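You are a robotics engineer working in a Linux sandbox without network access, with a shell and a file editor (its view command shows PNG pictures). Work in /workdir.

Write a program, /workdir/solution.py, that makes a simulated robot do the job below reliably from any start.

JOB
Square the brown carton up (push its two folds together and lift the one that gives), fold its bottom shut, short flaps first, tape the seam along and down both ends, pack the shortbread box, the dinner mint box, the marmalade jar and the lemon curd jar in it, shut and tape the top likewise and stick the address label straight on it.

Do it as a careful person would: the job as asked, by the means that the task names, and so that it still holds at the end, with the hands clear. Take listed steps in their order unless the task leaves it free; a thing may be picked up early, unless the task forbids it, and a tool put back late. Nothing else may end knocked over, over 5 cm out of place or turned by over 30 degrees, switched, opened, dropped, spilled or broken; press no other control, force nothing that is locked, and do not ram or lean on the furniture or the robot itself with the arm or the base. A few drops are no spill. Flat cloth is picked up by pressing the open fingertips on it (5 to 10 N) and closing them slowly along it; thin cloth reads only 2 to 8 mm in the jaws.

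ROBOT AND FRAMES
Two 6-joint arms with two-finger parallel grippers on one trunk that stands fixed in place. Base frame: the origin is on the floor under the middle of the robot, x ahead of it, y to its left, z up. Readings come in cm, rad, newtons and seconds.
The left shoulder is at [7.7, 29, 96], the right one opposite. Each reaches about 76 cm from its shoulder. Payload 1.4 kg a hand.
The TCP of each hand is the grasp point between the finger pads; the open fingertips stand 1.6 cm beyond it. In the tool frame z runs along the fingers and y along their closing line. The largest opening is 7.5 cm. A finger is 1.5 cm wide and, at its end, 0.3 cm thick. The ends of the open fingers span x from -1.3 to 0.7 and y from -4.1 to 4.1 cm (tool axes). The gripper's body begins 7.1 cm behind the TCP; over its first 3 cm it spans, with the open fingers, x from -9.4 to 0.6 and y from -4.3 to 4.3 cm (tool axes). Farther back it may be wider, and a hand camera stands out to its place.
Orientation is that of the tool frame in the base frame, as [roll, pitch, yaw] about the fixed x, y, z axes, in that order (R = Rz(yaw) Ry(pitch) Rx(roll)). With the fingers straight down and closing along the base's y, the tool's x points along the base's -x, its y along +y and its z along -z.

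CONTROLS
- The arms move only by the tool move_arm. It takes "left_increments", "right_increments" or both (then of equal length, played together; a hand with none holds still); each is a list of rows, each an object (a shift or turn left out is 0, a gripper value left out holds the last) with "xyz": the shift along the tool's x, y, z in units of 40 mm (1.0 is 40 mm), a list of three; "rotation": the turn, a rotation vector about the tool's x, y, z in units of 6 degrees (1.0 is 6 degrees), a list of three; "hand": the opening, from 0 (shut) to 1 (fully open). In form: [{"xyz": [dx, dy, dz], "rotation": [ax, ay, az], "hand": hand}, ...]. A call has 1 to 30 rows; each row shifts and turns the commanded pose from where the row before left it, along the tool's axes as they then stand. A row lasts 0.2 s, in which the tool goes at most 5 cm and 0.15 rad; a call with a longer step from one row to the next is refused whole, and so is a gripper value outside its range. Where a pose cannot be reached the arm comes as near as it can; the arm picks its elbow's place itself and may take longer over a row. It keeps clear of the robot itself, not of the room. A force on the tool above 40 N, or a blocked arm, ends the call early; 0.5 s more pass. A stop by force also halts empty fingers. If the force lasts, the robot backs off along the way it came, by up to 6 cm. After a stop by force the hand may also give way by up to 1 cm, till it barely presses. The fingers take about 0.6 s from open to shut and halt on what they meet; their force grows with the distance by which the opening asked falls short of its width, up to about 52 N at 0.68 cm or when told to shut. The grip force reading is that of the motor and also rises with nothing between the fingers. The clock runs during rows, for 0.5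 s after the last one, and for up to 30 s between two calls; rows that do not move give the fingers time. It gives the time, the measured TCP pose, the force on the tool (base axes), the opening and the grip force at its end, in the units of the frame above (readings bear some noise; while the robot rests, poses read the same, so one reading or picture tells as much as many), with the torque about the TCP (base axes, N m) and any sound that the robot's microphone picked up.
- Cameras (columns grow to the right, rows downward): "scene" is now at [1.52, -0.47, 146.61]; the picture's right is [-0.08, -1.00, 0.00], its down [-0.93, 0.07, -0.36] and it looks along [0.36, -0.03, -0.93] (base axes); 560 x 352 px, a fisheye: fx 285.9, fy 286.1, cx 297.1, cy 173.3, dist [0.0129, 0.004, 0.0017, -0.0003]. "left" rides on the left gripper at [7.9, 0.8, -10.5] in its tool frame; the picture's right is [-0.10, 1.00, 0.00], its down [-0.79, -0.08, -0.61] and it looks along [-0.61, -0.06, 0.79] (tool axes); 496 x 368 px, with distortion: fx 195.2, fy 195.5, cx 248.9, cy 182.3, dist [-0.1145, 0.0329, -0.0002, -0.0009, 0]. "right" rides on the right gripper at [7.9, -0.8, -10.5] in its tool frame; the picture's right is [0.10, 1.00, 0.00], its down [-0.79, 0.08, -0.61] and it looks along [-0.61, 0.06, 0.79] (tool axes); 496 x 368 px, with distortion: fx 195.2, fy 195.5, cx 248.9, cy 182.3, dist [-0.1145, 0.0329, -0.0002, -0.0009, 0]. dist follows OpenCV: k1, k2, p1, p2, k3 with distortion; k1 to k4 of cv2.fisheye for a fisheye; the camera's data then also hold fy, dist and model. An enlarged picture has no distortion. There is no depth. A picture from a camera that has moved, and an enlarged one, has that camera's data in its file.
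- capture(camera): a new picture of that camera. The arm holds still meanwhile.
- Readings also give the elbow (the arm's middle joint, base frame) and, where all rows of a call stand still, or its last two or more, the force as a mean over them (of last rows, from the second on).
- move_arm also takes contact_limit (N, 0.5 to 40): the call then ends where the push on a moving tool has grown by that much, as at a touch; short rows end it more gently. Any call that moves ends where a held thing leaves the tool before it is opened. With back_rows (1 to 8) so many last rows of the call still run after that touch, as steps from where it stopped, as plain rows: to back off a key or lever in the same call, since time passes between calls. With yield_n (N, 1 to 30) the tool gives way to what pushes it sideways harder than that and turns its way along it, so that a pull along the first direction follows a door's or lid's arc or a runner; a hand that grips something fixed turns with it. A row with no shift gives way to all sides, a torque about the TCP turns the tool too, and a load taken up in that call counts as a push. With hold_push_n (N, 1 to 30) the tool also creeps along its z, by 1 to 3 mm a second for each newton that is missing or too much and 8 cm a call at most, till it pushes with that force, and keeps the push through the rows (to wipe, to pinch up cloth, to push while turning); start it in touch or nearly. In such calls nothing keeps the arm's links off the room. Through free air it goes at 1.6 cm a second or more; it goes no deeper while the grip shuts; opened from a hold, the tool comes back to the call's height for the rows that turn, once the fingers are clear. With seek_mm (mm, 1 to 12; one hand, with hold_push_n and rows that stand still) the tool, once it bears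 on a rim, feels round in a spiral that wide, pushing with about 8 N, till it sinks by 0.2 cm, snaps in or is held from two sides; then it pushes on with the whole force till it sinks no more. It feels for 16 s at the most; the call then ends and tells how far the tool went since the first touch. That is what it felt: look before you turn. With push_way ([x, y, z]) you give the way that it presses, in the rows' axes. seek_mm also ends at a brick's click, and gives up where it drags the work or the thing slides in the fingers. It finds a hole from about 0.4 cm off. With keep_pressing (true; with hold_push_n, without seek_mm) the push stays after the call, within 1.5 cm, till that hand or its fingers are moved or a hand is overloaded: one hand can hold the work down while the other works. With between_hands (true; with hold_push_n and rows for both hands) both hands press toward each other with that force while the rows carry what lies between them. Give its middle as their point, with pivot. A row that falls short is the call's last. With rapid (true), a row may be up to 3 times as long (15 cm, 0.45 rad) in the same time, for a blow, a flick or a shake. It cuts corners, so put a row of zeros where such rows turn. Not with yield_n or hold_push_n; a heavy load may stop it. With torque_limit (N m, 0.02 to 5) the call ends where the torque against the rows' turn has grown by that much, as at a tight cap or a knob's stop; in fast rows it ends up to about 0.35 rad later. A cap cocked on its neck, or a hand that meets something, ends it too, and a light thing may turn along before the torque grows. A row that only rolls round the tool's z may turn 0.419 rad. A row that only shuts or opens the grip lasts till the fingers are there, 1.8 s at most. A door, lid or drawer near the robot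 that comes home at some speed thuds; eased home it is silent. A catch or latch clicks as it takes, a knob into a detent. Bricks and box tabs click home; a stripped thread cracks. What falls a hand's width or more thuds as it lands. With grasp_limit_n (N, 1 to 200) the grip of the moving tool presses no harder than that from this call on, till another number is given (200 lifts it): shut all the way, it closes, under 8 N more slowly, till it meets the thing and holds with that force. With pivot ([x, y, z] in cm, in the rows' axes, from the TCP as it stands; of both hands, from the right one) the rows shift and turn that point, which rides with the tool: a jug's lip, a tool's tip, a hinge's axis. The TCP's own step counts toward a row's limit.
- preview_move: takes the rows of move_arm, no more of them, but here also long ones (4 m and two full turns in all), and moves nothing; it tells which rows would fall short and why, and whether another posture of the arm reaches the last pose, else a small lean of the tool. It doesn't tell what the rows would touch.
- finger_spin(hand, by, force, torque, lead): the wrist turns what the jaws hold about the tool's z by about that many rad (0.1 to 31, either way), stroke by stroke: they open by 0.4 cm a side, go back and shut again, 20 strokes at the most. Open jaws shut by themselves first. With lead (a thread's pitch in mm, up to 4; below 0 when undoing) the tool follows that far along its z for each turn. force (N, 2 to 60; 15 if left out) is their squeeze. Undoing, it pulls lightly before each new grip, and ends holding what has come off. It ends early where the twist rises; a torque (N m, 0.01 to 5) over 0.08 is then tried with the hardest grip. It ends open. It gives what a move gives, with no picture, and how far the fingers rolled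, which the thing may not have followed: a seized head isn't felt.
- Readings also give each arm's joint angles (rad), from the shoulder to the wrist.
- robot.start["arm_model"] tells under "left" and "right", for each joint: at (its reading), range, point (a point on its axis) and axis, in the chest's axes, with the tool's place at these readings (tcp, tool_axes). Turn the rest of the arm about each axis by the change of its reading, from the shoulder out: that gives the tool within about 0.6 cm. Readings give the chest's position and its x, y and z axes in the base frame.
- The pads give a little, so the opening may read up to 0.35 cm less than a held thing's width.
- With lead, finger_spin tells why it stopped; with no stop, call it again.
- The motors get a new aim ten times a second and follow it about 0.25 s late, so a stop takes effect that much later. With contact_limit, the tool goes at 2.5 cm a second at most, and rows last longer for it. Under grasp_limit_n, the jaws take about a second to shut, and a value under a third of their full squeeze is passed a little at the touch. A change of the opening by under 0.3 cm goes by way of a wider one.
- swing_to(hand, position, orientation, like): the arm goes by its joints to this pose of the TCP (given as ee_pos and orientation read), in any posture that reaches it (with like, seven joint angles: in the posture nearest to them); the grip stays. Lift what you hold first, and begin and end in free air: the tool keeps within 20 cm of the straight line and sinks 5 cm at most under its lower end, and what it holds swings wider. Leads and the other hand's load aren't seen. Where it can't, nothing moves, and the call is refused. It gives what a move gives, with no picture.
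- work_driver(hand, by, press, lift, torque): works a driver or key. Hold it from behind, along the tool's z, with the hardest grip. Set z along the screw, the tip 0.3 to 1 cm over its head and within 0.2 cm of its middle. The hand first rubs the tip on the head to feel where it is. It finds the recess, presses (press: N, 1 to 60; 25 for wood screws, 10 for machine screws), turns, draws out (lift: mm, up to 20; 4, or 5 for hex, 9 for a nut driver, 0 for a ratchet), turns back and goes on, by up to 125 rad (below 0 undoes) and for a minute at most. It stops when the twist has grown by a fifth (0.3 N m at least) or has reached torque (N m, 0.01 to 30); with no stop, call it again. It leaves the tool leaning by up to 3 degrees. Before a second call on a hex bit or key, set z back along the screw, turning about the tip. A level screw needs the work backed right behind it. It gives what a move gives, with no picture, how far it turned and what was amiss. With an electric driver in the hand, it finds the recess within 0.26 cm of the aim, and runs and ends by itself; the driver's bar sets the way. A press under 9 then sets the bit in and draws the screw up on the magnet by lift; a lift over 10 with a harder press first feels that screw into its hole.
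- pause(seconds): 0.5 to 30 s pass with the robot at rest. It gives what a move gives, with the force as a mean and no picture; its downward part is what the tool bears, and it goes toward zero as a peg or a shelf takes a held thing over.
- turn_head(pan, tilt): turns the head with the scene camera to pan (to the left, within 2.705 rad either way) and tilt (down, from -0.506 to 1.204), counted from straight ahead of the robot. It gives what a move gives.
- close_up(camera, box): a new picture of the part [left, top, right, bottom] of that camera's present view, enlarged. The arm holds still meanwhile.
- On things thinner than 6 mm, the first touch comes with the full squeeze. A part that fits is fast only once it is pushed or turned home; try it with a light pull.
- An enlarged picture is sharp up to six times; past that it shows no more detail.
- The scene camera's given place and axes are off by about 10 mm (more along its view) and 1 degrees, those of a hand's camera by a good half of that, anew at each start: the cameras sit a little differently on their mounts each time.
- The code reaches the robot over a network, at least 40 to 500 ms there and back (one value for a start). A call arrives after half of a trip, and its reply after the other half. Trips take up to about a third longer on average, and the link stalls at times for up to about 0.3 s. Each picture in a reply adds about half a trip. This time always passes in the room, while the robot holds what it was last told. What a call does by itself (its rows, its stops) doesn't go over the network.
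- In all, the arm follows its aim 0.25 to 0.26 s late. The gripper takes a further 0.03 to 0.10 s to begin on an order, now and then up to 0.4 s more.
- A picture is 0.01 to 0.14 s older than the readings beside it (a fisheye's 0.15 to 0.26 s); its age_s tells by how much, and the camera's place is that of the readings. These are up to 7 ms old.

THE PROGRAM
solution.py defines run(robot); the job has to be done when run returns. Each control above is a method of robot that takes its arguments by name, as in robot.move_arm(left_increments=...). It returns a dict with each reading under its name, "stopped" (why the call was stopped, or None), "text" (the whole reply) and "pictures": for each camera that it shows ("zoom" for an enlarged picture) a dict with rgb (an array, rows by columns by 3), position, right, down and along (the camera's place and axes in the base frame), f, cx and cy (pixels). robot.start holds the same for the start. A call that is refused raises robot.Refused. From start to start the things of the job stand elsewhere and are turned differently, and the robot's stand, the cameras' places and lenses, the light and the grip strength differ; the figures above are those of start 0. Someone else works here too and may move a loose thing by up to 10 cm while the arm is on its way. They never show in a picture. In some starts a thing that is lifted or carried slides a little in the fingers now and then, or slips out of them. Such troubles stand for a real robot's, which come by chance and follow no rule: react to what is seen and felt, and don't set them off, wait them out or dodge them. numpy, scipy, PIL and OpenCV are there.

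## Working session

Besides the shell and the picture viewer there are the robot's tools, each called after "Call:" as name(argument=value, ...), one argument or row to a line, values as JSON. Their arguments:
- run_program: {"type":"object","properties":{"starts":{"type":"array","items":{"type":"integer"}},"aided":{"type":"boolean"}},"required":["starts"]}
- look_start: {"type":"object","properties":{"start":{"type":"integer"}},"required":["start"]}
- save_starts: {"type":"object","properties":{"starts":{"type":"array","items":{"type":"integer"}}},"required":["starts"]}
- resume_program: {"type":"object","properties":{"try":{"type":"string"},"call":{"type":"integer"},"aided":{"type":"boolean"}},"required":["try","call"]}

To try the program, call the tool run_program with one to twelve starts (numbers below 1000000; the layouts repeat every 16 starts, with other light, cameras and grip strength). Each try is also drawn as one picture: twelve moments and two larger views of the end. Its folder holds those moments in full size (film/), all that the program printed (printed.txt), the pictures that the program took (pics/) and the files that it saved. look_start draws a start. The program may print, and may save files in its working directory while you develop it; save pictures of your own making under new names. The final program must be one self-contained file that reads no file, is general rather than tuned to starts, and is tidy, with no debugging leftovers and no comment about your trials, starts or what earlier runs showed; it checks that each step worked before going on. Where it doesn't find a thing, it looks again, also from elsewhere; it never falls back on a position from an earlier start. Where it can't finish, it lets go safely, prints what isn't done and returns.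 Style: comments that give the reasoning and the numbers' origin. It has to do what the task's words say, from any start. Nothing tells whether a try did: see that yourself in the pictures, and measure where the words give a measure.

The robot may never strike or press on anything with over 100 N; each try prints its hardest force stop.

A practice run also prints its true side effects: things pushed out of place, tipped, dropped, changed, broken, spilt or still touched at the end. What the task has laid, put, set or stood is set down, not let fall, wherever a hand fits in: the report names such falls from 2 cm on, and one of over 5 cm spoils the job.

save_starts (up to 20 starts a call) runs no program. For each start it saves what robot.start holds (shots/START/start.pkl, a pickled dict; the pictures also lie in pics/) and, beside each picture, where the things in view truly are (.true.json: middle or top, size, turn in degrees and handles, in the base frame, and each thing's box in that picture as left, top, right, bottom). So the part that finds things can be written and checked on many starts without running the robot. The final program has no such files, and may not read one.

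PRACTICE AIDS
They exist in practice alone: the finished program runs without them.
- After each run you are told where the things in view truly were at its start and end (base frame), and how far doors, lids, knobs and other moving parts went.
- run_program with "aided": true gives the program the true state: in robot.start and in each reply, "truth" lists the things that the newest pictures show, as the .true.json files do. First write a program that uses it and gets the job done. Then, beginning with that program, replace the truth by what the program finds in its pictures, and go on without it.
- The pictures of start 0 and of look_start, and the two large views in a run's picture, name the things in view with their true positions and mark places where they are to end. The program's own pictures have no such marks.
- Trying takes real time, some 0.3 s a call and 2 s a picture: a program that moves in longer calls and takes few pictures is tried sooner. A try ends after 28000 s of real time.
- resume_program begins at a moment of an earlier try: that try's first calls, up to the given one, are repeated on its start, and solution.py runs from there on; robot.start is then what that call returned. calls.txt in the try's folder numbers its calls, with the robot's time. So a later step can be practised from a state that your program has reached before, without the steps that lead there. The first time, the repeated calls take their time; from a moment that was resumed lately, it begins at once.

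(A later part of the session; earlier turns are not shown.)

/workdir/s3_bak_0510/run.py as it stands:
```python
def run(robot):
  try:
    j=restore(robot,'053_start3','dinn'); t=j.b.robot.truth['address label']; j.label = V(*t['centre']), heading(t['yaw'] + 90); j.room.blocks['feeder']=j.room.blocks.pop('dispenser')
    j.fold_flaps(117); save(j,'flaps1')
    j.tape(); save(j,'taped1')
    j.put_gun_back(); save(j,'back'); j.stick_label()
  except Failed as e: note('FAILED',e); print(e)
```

```bash
cd /workdir; cat s3/f_job.py
```

```text
# ---------------------------------------------------------------- the job

WORK_PLACE = V(41, -15)


def work_turn(place):
    """The seam's azimuth at which, by the arms' model, they stay 6 cm apart while they tape."""
    return 127.5 + 0.45 * (place[0] - 40) + (place[1] + 12)


def gun_axes(c, lean):
    """The gun over a carton's seam, its handle `lean` degrees up from the way that the tape goes."""
    handle, side = c.u * cos(lean) + Z * sin(lean), cross(Z, c.u)
    return np.column_stack([-handle, cross(handle, side), side])


def card_gauge(c):
    """Clearance of an arm, but for its fingers, from a carton."""
    room = Room()
    room.blocks = c.blocks()
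    return room.gauge(touch=['box'])


class Unplanned(Failed):
    """No way was found to do a step; nothing has moved."""


class Job:
    def __init__(self, robot):
        self.b = Arms(robot)
        self.room = self.b.room
        self.eye = Eye(self.b)
        self.c = None     # the carton
        self.poses = {}   # origin and axes of each loose thing, where it was last seen or put down
        self.holds = {}   # for each hand that carries something: its name, origin and axes in the tool's axes
        self.packer, self.gun_home = 'left', None

    # ------------------------------------------------------------ looking, and trying again

    def place_carton(self, c):
        self.c = c
        self.room.drop('box')
        self.room.blocks.update(c.blocks())

    def place(self, name, origin, R):
        self.poses[name] = origin, R
        if name == 'gun':
            self.room.blocks.update(gun_blocks(origin, R))
        elif name == 'label':
            self.room.put('label feeder', V(*origin[:2], TABLE + 3.7) + R @ V(1.4, 0, 0), R, (14.2, 12, 7.6))
        else:
            self.room.put(name, origin, R, GOODS[name])

    def hold(self, hand, name, origin, R):
        """Take note of where a thing is in the hand that holds it."""
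        p, tool = self.b.pose(hand)
        self.holds[hand] = name, tool.T @ (origin - p), tool.T @ R
        self.b.load[hand] = carried(SHAPES[name], *self.holds[hand][1:])
        self.room.drop(name)

    def held(self, hand):
        (p, tool), (_, at, axes) = self.b.pose(hand), self.holds[hand]
        return p + tool @ at, tool @ axes

    def release(self, hand, gap):
        name, self.b.load[hand] = self.holds.pop(hand)[0], None
        self.place(name, *self.poses[name])
        self.b.grip(hand, gap, grasp_limit_n=200)

    def see_carton(self, *others, still=False):
        """Look at the carton. `others` are what it may be like if the last step went wrong. If it is
        poorly seen the hands get out of the way, unless they have to stay still."""
        c = self.c
        guesses = [c, *others]
        if not c.taped and c.angle > 45 and c.flaps['far'] < 20:
            guesses += [c.but(angle=a) for a in (65, 115) if abs(a - c.angle) > 10]
        found = self.eye.carton(guesses)
        if found[0] < 0.65 and not still:
            self.rest()
            found = max(found, self.eye.carton(guesses), key=first)
        told_carton(self, found)
        if found[0] > 0.5:
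            self.place_carton(found[1])
        expect(found[0] > 0.5 or still, 'the carton was not found')
        return self.c

    def see(self, name):
        """Look for a loose thing: where it was, then all over the table, then from each hand."""
        eye = self.eye
        found = eye.confirm(name, *(self.poses.get(name) or eye.find(name, eye.view)[1:]))
        if found[0] < 0.65:
            self.rest()
            found = max(found, eye.confirm(name, *eye.find(name, eye.overview())[1:]), key=first)
        for hand in SIDE:
            if found[0] < 0.5:
                self.b.travel({hand: reach(hand, V(34, 24 * SIDE[hand], 108), DOWN)})
                found = max(found, eye.find(name, eye.from_hand(hand)), key=first)
                self.rest()
        told_thing(self, name, found)
        expect(found[0] >= 0.5, f'the {name} was not found')
        self.place(name, *found[1:])

    def rest(self, hands=SIDE):
        """Hands up and to the sides, out of the head camera's view of the work."""
        goals = {h: reach(h, V(30, 42 * SIDE[h], 102), camera_out(X, 35)) for h in hands if h not in self.holds}
        goals = {h: q for h, q in goals.items() if norm(q - self.b.told[h]) > 0.2}
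        if goals:
            self.b.travel(goals, 0)

    def back_off(self):
        """Draw the hands that are down at the work back along their fingers and up."""
        b = self.b
        for hand in sorted(SIDE, key=lambda h: -b.point(h)[2]):
            if b.gauge(hand)(spheres(hand, b.joints(hand), b.gap(hand), b.load[hand])).min() < 4:
                for way in (unit(Z - b.pose(hand)[1][:, 2]), Z, -b.pose(hand)[1][:, 2]):
                    with suppress(Failed):
                        b.shift({hand: way * 7}, speed=10)
                        break

    def let_go(self):
        """After a mishap: put back what the hands still carry, and get them clear."""
        self.b.last = self.b.robot.pause(seconds=1.5)  # fingers that have lost their hold take a second to shut
        for hand in [h for h in self.holds if self.b.gap(h) < 1]:
            self.release(hand, 0)
        self.back_off()
        self.rest()
        for hand, (name, *_) in list(self.holds.items()):
            if name == 'gun':
                self.lay_gun(*self.poses[name])
            else:
                self.stand(hand, *self.poses[name])
        self.rest()

    def attempt(self, step, *args, tries=3):
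        """Do a step. If it fails, let go, look at everything afresh and have another go."""
        for _ in range(tries - 1):
            try:
                return step(*args)
            except Failed as trouble:
                print(f'Trying again: {trouble}')
                note('AGAIN', step.__name__, trouble)
                self.let_go()
                self.see_carton()
                for name in [n for n in self.poses if self.room.has(n)]:
                    with suppress(Failed):
                        self.see(name)
        return step(*args)

    def survey(self):
        self.rest()
        self.eye.calibrate()
        support, c = self.eye.flat_carton()
        self.place_carton(c)
        if support < 0.65:
            self.see_carton()
        told_carton(self, (support, c))
        for name in LOOKS:
            self.see(name)

    # ------------------------------------------------------------ squaring up

    def fold_pose(self, hand, p, tilt=26):
        """Shut fingers at p, leaning away from the carton as far as the things around allow.
        They are a wedge of 17 degrees a side, so at 26 only their tip meets the card."""
        R = rot(self.c.n, SIDE[hand] * tilt) @ frame(-Z, self.c.n)
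        return fit_pose(hand, p, TIP, R, self.room.gauge(ignore=['box', 'table']), room=0.8)[0]

    def folds(self):
        """Where the tips are to meet the folds (mid-wall, or beside that if there is more room),
        and how far the carton is first to be pushed to the left to give the right hand room."""
        c, options = self.c, []
        for aside in (0, 1.2, 2.2, -1.2, -2.2):
            left = c.mid + c.u * (LENGTH / 2 + 0.2) - c.across * WIDTH / 2 + c.n * aside
            left[2] = TABLE + CARD
            ends = {'left': left, 'right': left - c.u * (LENGTH + 0.4) + c.across * WIDTH}
            for push in (0, 1, 2):
                lean = [SIDE[h] * -tool_pose(h, self.fold_pose(h, p + c.u * (push + max(SIDE[h], 0))))[1][:, 2] @ c.u
                        for h, p in ends.items()]
                options.append((min(lean) - 0.005 * abs(aside) - 0.012 * push, push, ends))
        return max(options, key=lambda o: o[0])

    def meet_folds(self, lower):
        """Set a fingertip against each fold. Returns where the left one is and how much further
        apart they read than the folds are."""
        b, u, flat = self.b, self.c.u, self.c.angle < 10
        _, push, ends = self.folds()
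        start = {'left': ends['left'] + u * (push + 1.3), 'right': ends['right'] - u * 1.3}
        ends = {h: p + u * push for h, p in ends.items()}
        beside = {h: self.fold_pose(h, p) for h, p in start.items()}
        note('beside', _, push, [tool_pose(h, q)[1][:, 2] * 10 for h, q in beside.items()])
        b.travel({h: offset(h, q, Z * 6) for h, q in beside.items()}, 0)
        if flat:
            # The squeeze's lever is 0.35 cm at best, and is lost unless each tip bears within about
            # 0.3 cm of its crease. So the tips feel for the table, and their height is trimmed from there.
            b.feel({h: offset(h, q, Z * (TABLE + 1.5 - start[h][2])) for h, q in beside.items()}, -Z, 3.2)
            for h in SIDE:
                b.correct(h, Z * (TABLE + 0.2 - b.point(h)[2]))
            ends['right'][2] -= lower
        trim = dict.fromkeys(SIDE, 0.0)
        for short in np.arange(1.3, -1.8, -0.42):
            aims = {'left': ends['left'] + u * short,
                    'right': ends['right'] - u * (short + push * max(short, 0) / 1.3)}
            b.move({h: [self.fold_pose(h, p + Z * trim[h])] for h, p in aims.items()}, speed=6)
            span = (b.point('left') - b.point('right') - ends['left'] + ends['right']) @ u
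            note('  ', round(short, 1), [np.round(10 * (b.point(h) - ends[h])) for h in SIDE])
            if short < 0.5 and span - 2 * short > 1.3:
                break
            if span - 2 * short < 0.6:
                trim = {h: trim[h] + 0.5 * np.clip(p[2] - b.point(h)[2], -0.4, 0.4) for h, p in aims.items()}
        note('squeeze', b.bias, span)
        expect(-2 < span < 1.6, 'the fingers missed the folds')
        return ends['left'] + u * ((b.point('left') - ends['left']) @ u - span / 2), span

    def square_up(self):
        """Each try sets the right tip at a slightly different height, within the readings' error."""
        heights = iter((0.0, -0.2, 0.15, -0.1, -0.35, 0.05))
        self.attempt(lambda: self.square(next(heights)), tries=6)

    def square(self, lower):
        """Squeeze the flat carton's two folds between the fingertips and lift the right one along
        its arc. A crease gives back about 45 degrees, so the tube is bent on to 135, where it stops."""
        self.make_room()
        b, c = self.b, self.c
        u, flat = c.u, c.angle < 10
        if abs(c.angle - 90) < 20:
            return
        fold, span = self.meet_folds(lower)
        # The bottom is slid 12 cm to the right on the way, so that the leaning tube stays over
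        # the patch of table that the flat carton covered.
        room = 12 if flat else 0

        def stroke(a, squeeze, left=True):
            base = fold - u * min(room, WIDTH * (1 - cos(a)))
            wall = Z * sin(a) - u * cos(a)
            low = base + Z * np.interp(a, (80, 100), (0.1, 0.6)) + u * span / 2
            high = base - u * (LENGTH + 0.4 + span / 2) + wall * np.interp(a, (25, 75, 100), (17, 15.5, 13))
            way = unit(low - high)
            # Past upright the right finger also bears down along the wall, to hold the tube still.
            along = -wall * np.interp(a, (90, 115), (0, 2.5)) if squeeze else ZERO
            if not left:
                way = u * sin(a) + Z * cos(a)
            q = {'right': pressing('right', self.fold_pose('right', high), way * squeeze + along)}
            if left:
                q['left'] = pressing('left', self.fold_pose('left', low, max(26, a - 66)), -way * squeeze)
            return q

        def play(keys, left=True, **options):
            poses = [stroke(a, f, left) for a, f in keys]
            b.move({h: [q[h] for q in poses] for h in poses[0]}, **options)
            note(keys[-1], b.point('left') - fold, b.point('right') - fold, state(b))

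        if flat:
            play([(2, 28)], speed=10)
            play([(6, 28), (13, 22), (25, 11), (38, 5)], speed=7)
            # Opened by 38 degrees, the folds are 2.2 cm nearer than when flat.
            rise, apart = b.point('right')[2] - TABLE, norm(b.point('left') - b.point('right')) - span
            note('apart', apart)
            if not DRY and not (rise > 6 and 37 < apart < 40.4):
                play([(20, 6), (3, 4), (3, -3)], speed=7)
                raise Failed('the fold did not give')
        play([(a, 4 if a < 60 else 2.5) for a in (40, 55, 70, 85, 100, 118) if a > c.angle], speed=10)
        b.move({'right': [stroke(118, 3, False)['right']]})
        b.shift({'left': -b.pose('left')[1][:, 2] * 20}, speed=20)
        play([(130, 3), (142, 3)], False, speed=8, rest=15)
        play([(a, 0) for a in (135, 120, 105, 90, 75)], False, speed=10)
        b.shift({'right': -u * 4 + Z * 8})
        middle = c.mid + u * ((fold - c.mid) @ u - room - LENGTH / 2)
        self.place_carton(c.but(mid=V(*middle[:2], LYING), angle=88))
        self.see_carton(self.c.but(angle=30), self.c.but(angle=2))
        expect(abs(self.c.angle - 90) < 20, 'the carton did not stay open')

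    # ------------------------------------------------------------ carrying between both hands

    def clamp_poses(self, hand, keys, shift):
        """A score and postures that keep two open fingertips on an end wall through a row of carton
        poses. The hand may lean about the line through the tips, but not twist on the wall. A tube
        with no flap folded stays square only as far as that line runs across it."""
        gauge, off_card = self.room.gauge(ignore=['box']), [card_gauge(c) for c in keys]
        first, best = keys[0], (-9, None)
        loose = not first.taped and first.flaps['left'] < 40
        for kind, tilts in ((camera_out, (58, 65, 72, 80)), (camera_in, (56, 48, 63, 42, 72))):
            for twist in range(-90, 91, 5):
                across = abs(rot(first.u, twist) @ cross(first.u, Z) @ first.w)
                share = 0.25 + 0.75 * across ** 2 if loose else 1 - abs(twist) / 800
                worst, found = 9, []
                for c, card in zip(keys, off_card):
                    turn = c.axes @ first.axes.T @ rot(first.u, twist)
                    tips = c.mid + SIDE[hand] * c.u * (LENGTH / 2 + CARD) + shift
                    options = []
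                    for i, tilt in enumerate(tilts):
                        R = turn @ kind(-SIDE[hand] * first.u, tilt)
                        q, slack = solve(hand, tips - R @ TIP, R)
                        spare = min(slack.min(), 0.25)
                        if spare > max(best[0], 0):
                            s = spheres(hand, q, 7.5)
                            spare = min(spare, gauge(s).min() / 10, (card(s).min() - 2) / 10)
                        options.append((spare - 0.005 * i, i, q))
                    spare, _, q = max(options)
                    worst = min(worst, spare, 0.2 * share)
                    found.append(q)
                    if worst <= best[0]:
                        break
                else:
                    best = (worst, found)
        return best

    def pivot_poses(self, hand, keys, shift):
        """The same for shut fingertips, on which the wall can turn. From one pose to the next the
        hand may change its lean and spin by a step."""
        gauge, ways = self.room.gauge(ignore=['box']), None
        for c in keys:
            ahead, card, onward = cross(c.u, Z), card_gauge(c), {}
            tip = c.mid + SIDE[hand] * c.u * (LENGTH / 2 + CARD) + shift
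            for i, j in np.ndindex(5, 10):
                before = [(0.2, 0, [])] if ways is None else [
                    (w[0], w[1] - abs(i - k[0]) - abs(j - k[1]), w[2]) for k, w in ways.items()
                    if abs(i - k[0]) < 2 and abs(j - k[1]) < 2]
                R = rot(c.u, 60 - 15 * j) @ rot(ahead, -SIDE[hand] * (30 + 10 * i)) @ frame(-Z, -ahead)
                q, slack = solve(hand, tip - R @ TIP, R)
                if before and slack.min() > 0:
                    s = spheres(hand, q, 0)
                    spare = min(slack.min(), gauge(s).min() / 10, (card(s).min() - 0.5) / 6)
                    if spare > 0:
                        onward[i, j] = max(((min(w[0], spare), w[1] - 0.1 * abs(j - 4), w[2] + [q]) for w in before),
                                           key=lambda w: w[:2])
            ways = onward
        return max(ways.values(), key=lambda w: w[:2], default=(-9, 0, None))[::2]

    def way(self, goal, lift):
        """Carton poses from here to the goal, its lowest corner `lift` above the table in between."""
        c = self.c.but(angle=90)
        turn = rvec(goal.axes @ c.axes.T)
        n = max(2, int(max(norm(turn) / 0.27, norm(goal.mid - c.mid) / 5)) + 1)
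        keys = [c.turned(rmat(turn * k / n), c.mid + (goal.mid - c.mid) * k / n) for k in range(n + 1)]
        if lift:
            keys = [c] + [k.but(mid=k.mid + Z * (TABLE + lift - k.corners()[:, 2].min())) for k in keys] + keys[-1:]
        return keys

    def plan_carry(self, goals, lift, shift):
        """The way to the first of the goals that the arms manage with room to spare (0.1 rad, 1 cm),
        and for each hand its opening and postures. Two open tips steer the carton; one hand that
        does so is enough, and a taped carton slides between two single tips."""
        gauge, best = self.room.gauge(ignore=['box', 'table']), (-9, None)
        for goal in goals[:6] + goals[6:70:4]:
            keys = self.way(goal, lift)
            clear = [gauge(k.edges()).min() for k in keys]
            if min(clear) < min(1.0, clear[0] - 0.3):
                continue
            holds = {h: {7.5: self.clamp_poses(h, keys, shift), 0: self.pivot_poses(h, keys, shift)} for h in SIDE}
            for left, right in ((7.5, 7.5), (7.5, 0), (0, 7.5), (0, 0))[:3 + (self.c.taped and not lift)]:
                spare = min(holds['left'][left][0], holds['right'][right][0])
                spare *= 0.8 + (left + right) / 75
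                if spare > best[0]:
                    gaps = {'left': left, 'right': right}
                    best = (spare, keys, gaps, {h: holds[h][gaps[h]][1] for h in SIDE})
            if best[0] > 0.12:
                break
        if best[0] < 0.035:
            raise Unplanned('the arms cannot move the carton to any free place')
        note('carry', best[1][-1].mid, round(azimuth(best[1][-1].u)), best[0], list(best[2].values()))
        return best[1:]

    def carry(self, goals, lift):
        """Take the carton between both hands to one of the goals."""
        b = self.b
        # Pressing makes the leaning fingers ride up by 0.8 cm. The packed carton is taken higher up, for room.
        shift = Z * (1.0 if self.c.mid[2] < TABLE + 6 and not lift else -0.8)
        # The open tube buckles sideways under more than a few newtons.
        squeeze = 10 if self.c.taped else 8.5
        keys, gaps, q = self.plan_carry(goals, lift, shift)
        wide = 2.5 + abs(cos(self.c.angle)) * WIDTH / 2
        b.travel({h: offset(h, q[h][0], SIDE[h] * keys[0].u * wide) for h in SIDE}, gaps)
        pressed = {h: [pressing(h, p, -SIDE[h] * c.u * squeeze) for p, c in zip(q[h], keys)] for h in SIDE}
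        b.move({h: pressed[h][:1] for h in SIDE}, speed=7, rest=1)
        note('clamped', [b.point(h) - keys[0].mid for h in SIDE], state(b))
        b.move({h: pressed[h][1:] for h in SIDE}, speed=9)
        c = keys[-1]
        note('carried', [b.point(h) - c.mid for h in SIDE], state(b))
        held = (b.point('left') + b.point('right')) / 2
        if lift:
            b.move({h: [pressing(h, q[h][-1], -SIDE[h] * c.u * squeeze - Z * 3)] for h in SIDE}, speed=6)
        b.move({h: [q[h][-1], offset(h, q[h][-1], SIDE[h] * c.u * 3.5)] for h in SIDE}, speed=7)
        before = self.c
        self.place_carton(c.but(mid=V(*held[:2], c.mid[2])))
        self.see_carton(before, *([self.c.rolled(-90), self.c.rolled(90)] if lift else []))

    def spots(self, c, ideal, turn):
        """The carton, posed like c but for its azimuth turn(place), on free patches of the table,
        nearest the ideal place first."""
        c = c.turned(rot(Z, -azimuth(c.u)), c.mid)
        hull = cv2.convexHull(np.float32(c.corners()[:, :2] - c.mid[:2]))[:, 0]
        rim = np.vstack([np.linspace(a, b, 8) for a, b in zip(hull, np.roll(hull, 1, 0))])
        body = np.vstack([np.c_[rim * k, np.full(len(rim), z), np.zeros(len(rim))]
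                          for k in (1, 0.5) for z in (TABLE + 2, TABLE + 7.5)])
        gauge, found = self.room.gauge(ignore=['box', 'table']), []
        for x in np.arange(28, 56, 2.0):
            for y in np.arange(-30, 6, 2.0):
                R = rot(Z, turn(V(x, y)))
                there = carried(body, V(x, y, 0), R)
                if there[:, 0].min() > self.eye.front - 1 and gauge(there).min() > 2:
                    found.append(c.turned(R, V(x, y, c.mid[2])))
        return sorted(found, key=lambda k: norm((k.mid[:2] - ideal) * (1.5, 1)))

    def bring_carton(self, goals, lift):
        """Carry it to one of goals(); if need be by way of a place straight in front of the robot,
        where the wrists have most room."""
        try:
            self.carry(goals(), lift)
        except Unplanned:
            self.carry(self.spots(self.c.but(angle=90), V(39, -9), lambda place: 94), 0)
            self.carry(goals(), lift)

    def stand_up(self, ideal=V(38, -8)):
        """Turn the carton by quarters about its long axis, till the flaps that are to be folded are on top."""
        for _ in range(6):
            c = self.c.but(angle=90)
            if c.n[2] < 0.7:
                c = c.rolled(90 if c.n @ cross(Z, c.u) > -0.7 else -90)
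                self.bring_carton(lambda: self.spots(c, ideal if c.n[2] > 0.7 else V(38, -8), lambda place: 88), 2.0)
            elif abs(self.c.angle - 90) > 9:
                # Fingertips set across both end walls square them again.
                self.bring_carton(lambda: self.spots(c, ideal, lambda place: 90), 0)
            else:
                return
        expect(self.c.n[2] > 0.7 and abs(self.c.angle - 90) < 14, 'the carton would not stand up square')

    def work_score(self, c):
        """How much room (cm, up to 3) the right arm and the gun have for taping a carton that stands like c."""
        gauge, score = self.room.gauge(ignore=['box', 'gun', 'table']), 3.0
        grip = rot(Y, -12) @ rot(Z, 180) @ DOWN
        for u, z, lean in ((-17, -5, 110), (-11, 1.6, 78), (8, 1.6, 72), (14, -4.2, 42), (16, -4.2, 65)):
            roller, R = c.at(u, 0, z), gun_axes(c, lean)
            q, slack = solve('right', roller + R @ GUN_GRIP, R @ grip)
            score = min(score, 12 * slack.min(), gauge(np.vstack([spheres('right', q, 2.5), carried(GUN, roller, R)])).min())
        return score

    def to_work(self):
        """Slide the carton to where both arms have room for the flaps and the tape. They stay 6 cm
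        apart there if the seam points as `work_turn` says."""
        for tries in range(4):
            c = self.c.but(angle=90)
            if (tries and -3 < azimuth(c.u) - work_turn(c.mid) < 7 and self.work_score(c) > min(good - 1.5, 0.5)
                    and c.corners()[:, 0].min() > self.eye.front - 3):
                return
            goals = [(self.work_score(k), k) for k in self.spots(c, WORK_PLACE, work_turn)[:60]]
            expect(goals, 'there is no room on the table to work on the carton')
            good = max(g[0] for g in goals)
            note('work', good, len(goals))
            self.bring_carton(lambda: [k for score, k in goals if score > min(good - 0.5, 1.5)], 0)
            if DRY: return
        expect(False, 'the carton would not turn')

    def turn_over(self):
        c = self.c
        self.place_carton(Carton(c.mid, c.u, -c.n, taped=True))
        self.attempt(self.stand_up, V(35, -2))
```

```bash
cd /workdir; cat s3/g_1flaps.py s3/g_2tape.py s3/run.py
```

```text
    # ------------------------------------------------------------ the flaps

    def fold_short(self, over):
        """Both hands fold the end flaps in together, so that the light carton stays put. A crease
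        gives back about 45 degrees, so they are bent on past shut, to the angle `over`."""
        b, c = self.b, self.c

        def pose(hand, a, off=0.45, force=0.0):
            hinge, along, normal = c.flap(hand, a)
            R = camera_out(-c.out(hand), np.interp(a, (0, 90, 150), (55, 42, 25)))
            q = fit_pose(hand, hinge + along * 6.1 + normal * off, TIP, R, weight=np.array([normal, c.w, 8 * along]))[0]
            return pressing(hand, q, -normal * force)

        b.travel({h: pose(h, c.flaps[h], 3) for h in SIDE}, 5)
        b.move({h: [pose(h, c.flaps[h])] + [pose(h, a, force=np.interp(k, (0, 5), (2, 4.5)))
                                            for k, a in enumerate(np.linspace(c.flaps[h], over, 7)[1:])]
                for h in SIDE}, speed=9, rest=8)
        note('short', over, state(b))
        b.move({h: [pose(h, over - 30), pose(h, over - 55, 1.5), pose(h, over - 75, 4)] for h in SIDE}, speed=12)
        self.place_carton(c.but(left=over - 45, right=over - 45))
        c = self.see_carton(self.c.but(left=0), self.c.but(right=0))
        expect(min(c.flaps['left'], c.flaps['right']) > 45, 'a short flap did not stay folded')

    def edge_pose(self, k, a, up=0.0, down=0.0, inward=0.0):
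        """A hand's finger laid level across the top edge of a long flap at angle a. Bearing down on
        the edge and drawing it over keeps the carton from sliding, as a push from the side would not."""
        c, hand = self.c, 'left' if k == 'far' else 'right'
        hinge, along, _ = c.flap(k, a)
        way = -c.u * SIDE[hand] * cos(40) - c.out(k) * sin(40)
        q = fit_pose(hand, hinge + along * FLAP + c.u * SIDE[hand] * 7 + Z * up, FINGER_EDGE, camera_in(way, 40),
                     weight=np.array([6 * cross(way, Z), 2 * way, Z]))[0]
        return pressing(hand, q, -Z * down - c.out(k) * inward, FINGER_EDGE)

    def fold_long(self, k, hold_short):
        """Fold a long flap flat; it springs back to about 45 degrees. It would jam against the edges
        of the short flaps, so the right hand's finger, laid level, holds those down at first."""
        b, c = self.b, self.c
        hand, a0 = 'left' if k == 'far' else 'right', c.flaps[k]
        goals = {hand: self.edge_pose(k, a0, 4)}
        if hold_short:
            # Turned 10 degrees off the seam, the wrist stays out of the far flap's way.
            bar = fit_pose('right', c.at(0, -2.6, 0), FINGER_BAR, camera_in(rot(Z, -10) @ c.u, 40),
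                           weight=np.array([8 * c.w, 3 * c.u, 3 * Z]))[0]
            goals['right'] = offset('right', bar, Z * 6)
        b.travel(goals, 0)
        if hold_short:
            b.move({'right': [offset('right', bar, Z * 3), pressing('right', bar, -Z * 4, FINGER_BAR)]}, speed=8)
            note('bar', state(b), b.point('right', FINGER_BAR) - c.at(0, -3, 0))
        b.move({hand: [self.edge_pose(k, a0, down=2), self.edge_pose(k, a0, down=8)]
                + [self.edge_pose(k, a, 0, 9, 2) for a in (12, 25, 40) if a > a0]}, speed=8)
        note(k, 40, state(b), b.point(hand, FINGER_EDGE) - c.at())
        if hold_short:
            b.move({'right': line('right', bar, Z * 3 - c.u * 3) + [offset('right', bar, Z * 8 - c.u * 15)]}, speed=18)
        b.move({hand: [self.edge_pose(k, a, 0, 7) for a in (55, 70, 82, 90)]}, speed=8, rest=4)
        note(k, 90, state(b), b.point(hand, FINGER_EDGE) - c.at())
        b.move({hand: [self.edge_pose(k, 70, 0.5), self.edge_pose(k, 50, 1.5), self.edge_pose(k, 40, 5)]}, speed=12)
        self.place_carton(c.but(left=88, right=88, **{k: 45}))
        self.rest()
        expect(self.see_carton(self.c.but(**{k: 0})).flaps[k] > 25, f'the {k} flap did not stay folded')

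    def fold_flaps(self, over):
        self.attempt(self.fold_short, over)
        self.attempt(self.to_work)
        self.attempt(self.fold_long, 'far', True)
        self.attempt(self.fold_long, 'near', False)

    # ------------------------------------------------------------ the tape gun

    def gun_grip(self, roller, R, backward):
        """The right hand's posture on the handle of the lying gun, and its shortfall. Taping needs the
        hand the other way round (backward) than the wrist can take it where it lies at first."""
        turn = rot(Y, -12) @ rot(Z, 180) if backward else I3
        return fit_pose('right', roller + R @ GUN_GRIP, ZERO, R @ turn @ DOWN, weight=20 * I3)

    def gun_pose(self, roller, R, push=ZERO, weight=GUN_WEIGHT):
        """The command that puts the held gun's roller at a point, bearing the gun and pushing."""
        _, at, axes = self.holds['right']
        q = fit_pose('right', roller, at, R @ axes.T, spare=0.08)[0]
        return pressing('right', q, push + Z * weight, at, cross(R @ GUN_MASS_AT, Z * weight) / 100)

    def take_gun(self, backward):
        b = self.b
        self.see('gun')
        for _ in range(3):
            # It may be moved while the arm is on its way.
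            roller, R = self.poses['gun']
            q = self.gun_grip(roller, R, backward)[0]
            b.travel({'right': offset('right', q, Z * 8)}, 6)
            support, now, axes = self.eye.confirm('gun', roller, R)
            note('  gun hover', support, now - roller)
            if support > 0.55 and norm(now + axes @ GUN_GRIP - roller - R @ GUN_GRIP) < 1.2:
                break
            self.rest()
            self.see('gun')
            if norm(self.poses['gun'][0] - roller) < 0.6:
                b.travel({'right': offset('right', q, Z * 8)}, 6)
                break
        b.move({'right': line('right', b.told['right'], -Z * 8)}, speed=9)
        b.grip('right', 0, grasp_limit_n=200)
        note('gun gap', b.gap('right'))
        if not 1.5 < b.gap('right') < 3.8 and not DRY:
            b.grip('right', 6)
            raise Failed('the tape gun is not in the hand')
        self.hold('right', 'gun', roller, R)
        b.move({'right': [self.gun_pose(roller, R), self.gun_pose(roller + Z * 5, R)]}, speed=10)

    def lay_gun(self, roller, R):
        b = self.b
        b.travel({'right': self.gun_pose(roller + Z * 5, R)})
        self.see_held_gun()
        self.poses['gun'] = roller, R
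        # A stop here means that the table has taken it over.
        with suppress(Stopped):
            b.move({'right': [self.gun_pose(roller + Z * 1.5, R), self.gun_pose(roller, R),
                              self.gun_pose(roller - Z * 0.3, R, weight=0)]}, speed=5)
        self.release('right', 6)
        b.shift({'right': Z * 9})
        self.rest(['right'])

    def see_held_gun(self):
        found = self.eye.held_gun(*self.held('right'))
        told_gun(self, found)
        if found[0] > 0.6:
            self.hold('right', 'gun', *found[1:])

    def gun_stand(self):
        """A free place, well right of the carton, where the gun lies turned so that the hand can take it either way."""
        home, R0 = self.poses['gun']
        gauge, best = self.room.gauge(ignore=['gun', 'table']), (-99, None)
        for turn in range(20, 81, 6):
            R = rot(Z, turn) @ R0
            for dx in range(-16, 9, 3):
                for dy in range(-8, 13, 2):
                    roller = home + R0 @ GUN_MIDDLE + V(dx, dy, 0) - R @ GUN_MIDDLE
                    body = carried(GUN, roller, R)
                    if min(body[:, 0].min() - self.eye.front, body[:, 1].min() - self.eye.side) < 1:
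                        continue
                    score = min(gauge(body).min(), 5) - 0.02 * turn - 0.1 * (roller + R @ GUN_MASS_AT)[1]
                    if score < best[0]:
                        continue
                    grip = R @ rot(Y, -12) @ rot(Z, 180) @ DOWN
                    q, slack = solve('right', roller + R @ GUN_GRIP, grip)
                    score += 40 * min(slack.min() - 0.2, 0) + min(gauge(spheres('right', q, 6)).min() - 3, 0) * 2
                    if score > best[0]:
                        best = (score, (roller, R))
        note('stand', best[0], best[1][0], azimuth(best[1][1][:, 0]))
        return best[1]

    def turn_gun(self):
        self.take_gun(False)
        self.gun_home = self.gun_home or self.poses['gun']
        self.lay_gun(*self.gun_stand())

    def put_gun_back(self):
        self.take_gun(False)
        self.lay_gun(*self.gun_home)
        self.see('gun')
        (roller, R), (home, R0) = self.poses['gun'], self.gun_home
        expect(norm(roller - home + (R - R0) @ GUN_MIDDLE) < 3 and R[:, 0] @ R0[:, 0] > cos(18), 'the tape gun is not back in its place')

    # ------------------------------------------------------------ taping

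    def shut_flaps(self):
        """The left hand lays a finger level across both long flaps' edges and takes them down."""
        b, c = self.b, self.c
        way = rot(Z, 108) @ c.u

        def pose(z, force=0.0):
            q = fit_pose('left', c.at(7, 0.5, z), FINGER_EDGE + V(-0.8, 0, -0.8), camera_in(way, 40),
                         weight=np.array([8 * cross(way, Z), 2 * way, Z]))[0]
            return pressing('left', q, -Z * force, FINGER_EDGE)

        top = 0.8 + FLAP * cos(min(c.flaps['far'], c.flaps['near'], 45))
        b.travel({'left': pose(top + 4)}, 0)
        b.move({'left': [pose(top), pose(3.6, 4), pose(2.2, 6), pose(0.9, 8), pose(0.8, 15)]}, speed=6)
        self.place_carton(c.but(**SHUT))
        note('shut', b.point('left') - c.at(7), b.pose('left')[1].T @ Z * 10, azimuth(b.pose('left')[1][:, 2]) - azimuth(c.u), state(b))

    def taping_pose(self, u, z, lean, push=ZERO):
        return self.gun_pose(self.c.at(u, 0, z), gun_axes(self.c, lean), push)

    def roll(self, *keys, speed=6, look=False):
        self.b.move({'right': [self.taping_pose(*key) for key in keys]}, speed=speed)
        told_roll(self, keys[-1], look)
        if look:
            self.see_held_gun()

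    def bear(self, way, at):
        """The roller has met the carton: along that direction it is at a known point."""
        roller, R = self.held('right')
        self.hold('right', 'gun', roller + way * np.clip((at - roller) @ way, -1.5, 1.5), R)

    def hold_far_side(self):
        """Move the left hand off the seam onto the far flap, 2.5 cm clear of the gun's way. Bearing on
        the middle of the far wall, it keeps the carton from turning under the roller's push."""
        b, c = self.b, self.c
        q = fit_pose('left', c.at(3, 6.5, 0.9), TIP, camera_in(rot(Z, 122) @ c.u, 62))[0]
        b.shift({'left': Z * 3.5})
        b.travel({'left': offset('left', q, Z * 3)}, 3)
        b.move({'left': [pressing('left', q, -Z * 4), pressing('left', q, -Z * 15)]}, speed=8)

    def tape(self):
        """Roll one strip up the right end, along the seam and down the left end. The tape sticks
        where the roller presses with over 3 N, and the blade cuts it where it meets the card."""
        b = self.b
        self.take_gun(True)
        b.travel({'right': self.taping_pose(-19, 2, 110)})
        self.see_held_gun()
        self.shut_flaps()
        c = self.see_carton(still=True)
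        save(self, 'hold%d' % c.taped)
        self.run_tape()

    def run_tape(self):
        b, c = self.b, self.c
        u, wall, top = c.u, LENGTH / 2 + CARD + ROLLER_R, 0.4 + ROLLER_R
        self.roll((-17, -1, 110), (-16.5, -5, 110), look=True)
        self.roll((-15, -5, 110), look=True)
        # At the roller the arm gives 1 to 1.5 cm for each newton, so the push is only raised once
        # it is in touch, and is let off before each edge.
        self.roll((-wall, -5, 110, u * 2))
        self.bear(u, c.at(-wall))
        self.roll((-wall, -5, 110, u * 5.5), (-wall, -3, 108, u * 5.5 + Z), (-wall, -1.2, 103, u * 5.5 + Z))
        self.roll((-wall - 0.2, -0.8, 103), (-wall, top + 0.3, 90), (-10.6, top + 0.6, 78), look=True)
        self.roll((-10.4, top, 78, -Z * 2))
        self.bear(Z, c.at(z=top))
        self.roll((-10.4, top, 78, -Z * 6.5), (-8, top, 78, u - Z * 8), (-3, top, 80, u - Z * 8), look=True)
        along = [(3, top, 78, u - Z * 8), (8, top, 72, u - Z * 7), (10.8, top, 66, -Z * 6)]
        over = [(11, top + 0.3, 64), (wall, top + 0.3, 52), (wall + 0.4, -0.9, 42)]
        down = [(wall, -1, 42, -u * 5.5), (wall, -4.2, 42, -u * 5.5 - Z)]
        self.hold_far_side()
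        self.roll(along[0])
        self.roll(*along[1:])
        self.roll(*over, look=True)
        self.roll((wall, -1, 42, -u * 2))
        self.bear(u, c.at(wall))
        self.roll(*down)
        for lean in range(50, 85, 7):
            self.roll((wall, -4.2, lean, -u * 5))
            if 'snap' in str(b.last.get('heard')):
                break
        else:
            expect(False, 'the tape was not cut')
        self.roll((wall + 1.5, -4, lean), (wall + 3, -2, 70), (wall + 3, 7, 85), speed=12)
        b.travel({'right': self.taping_pose(-19, 8, 100)})
        b.shift({'left': Z * 5})
        self.rest(['left'])
        self.lay_gun(*self.poses['gun'])
        shares = self.eye.tape(self.see_carton(c.but(far=45, near=45)))
        note('tape', shares)
        expect(min(self.c.flaps.values()) > 80, 'the flaps did not stay shut')


def run(robot):
  try:
    j=Job(Count(robot)); j.attempt(j.survey,tries=1); save(j,'room'); j.square_up(); save(j,'square')
    j.attempt(j.stand_up); save(j,'stand')
    j.fold_flaps(135); save(j,'flaps0')
    j.attempt(j.turn_gun); save(j,'gun')
    j.attempt(j.tape,tries=2); save(j,'taped0')
    j.turn_over(); j.choose_packer(); save(j,'over')
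    for n in SLOTS: j.attempt(j.pack,n); save(j,n[:4])
    j.see_carton(); j.fold_flaps(117); save(j,'flaps1')
    j.attempt(j.tape,tries=2); save(j,'taped1')
    j.attempt(j.put_gun_back); save(j,'back'); j.stick_label(); note('DONE')
  except Failed as e: note('FAILED',e); print(e)
  except Exception:
    import traceback; note('CRASH',traceback.format_exc()[-900:])
```

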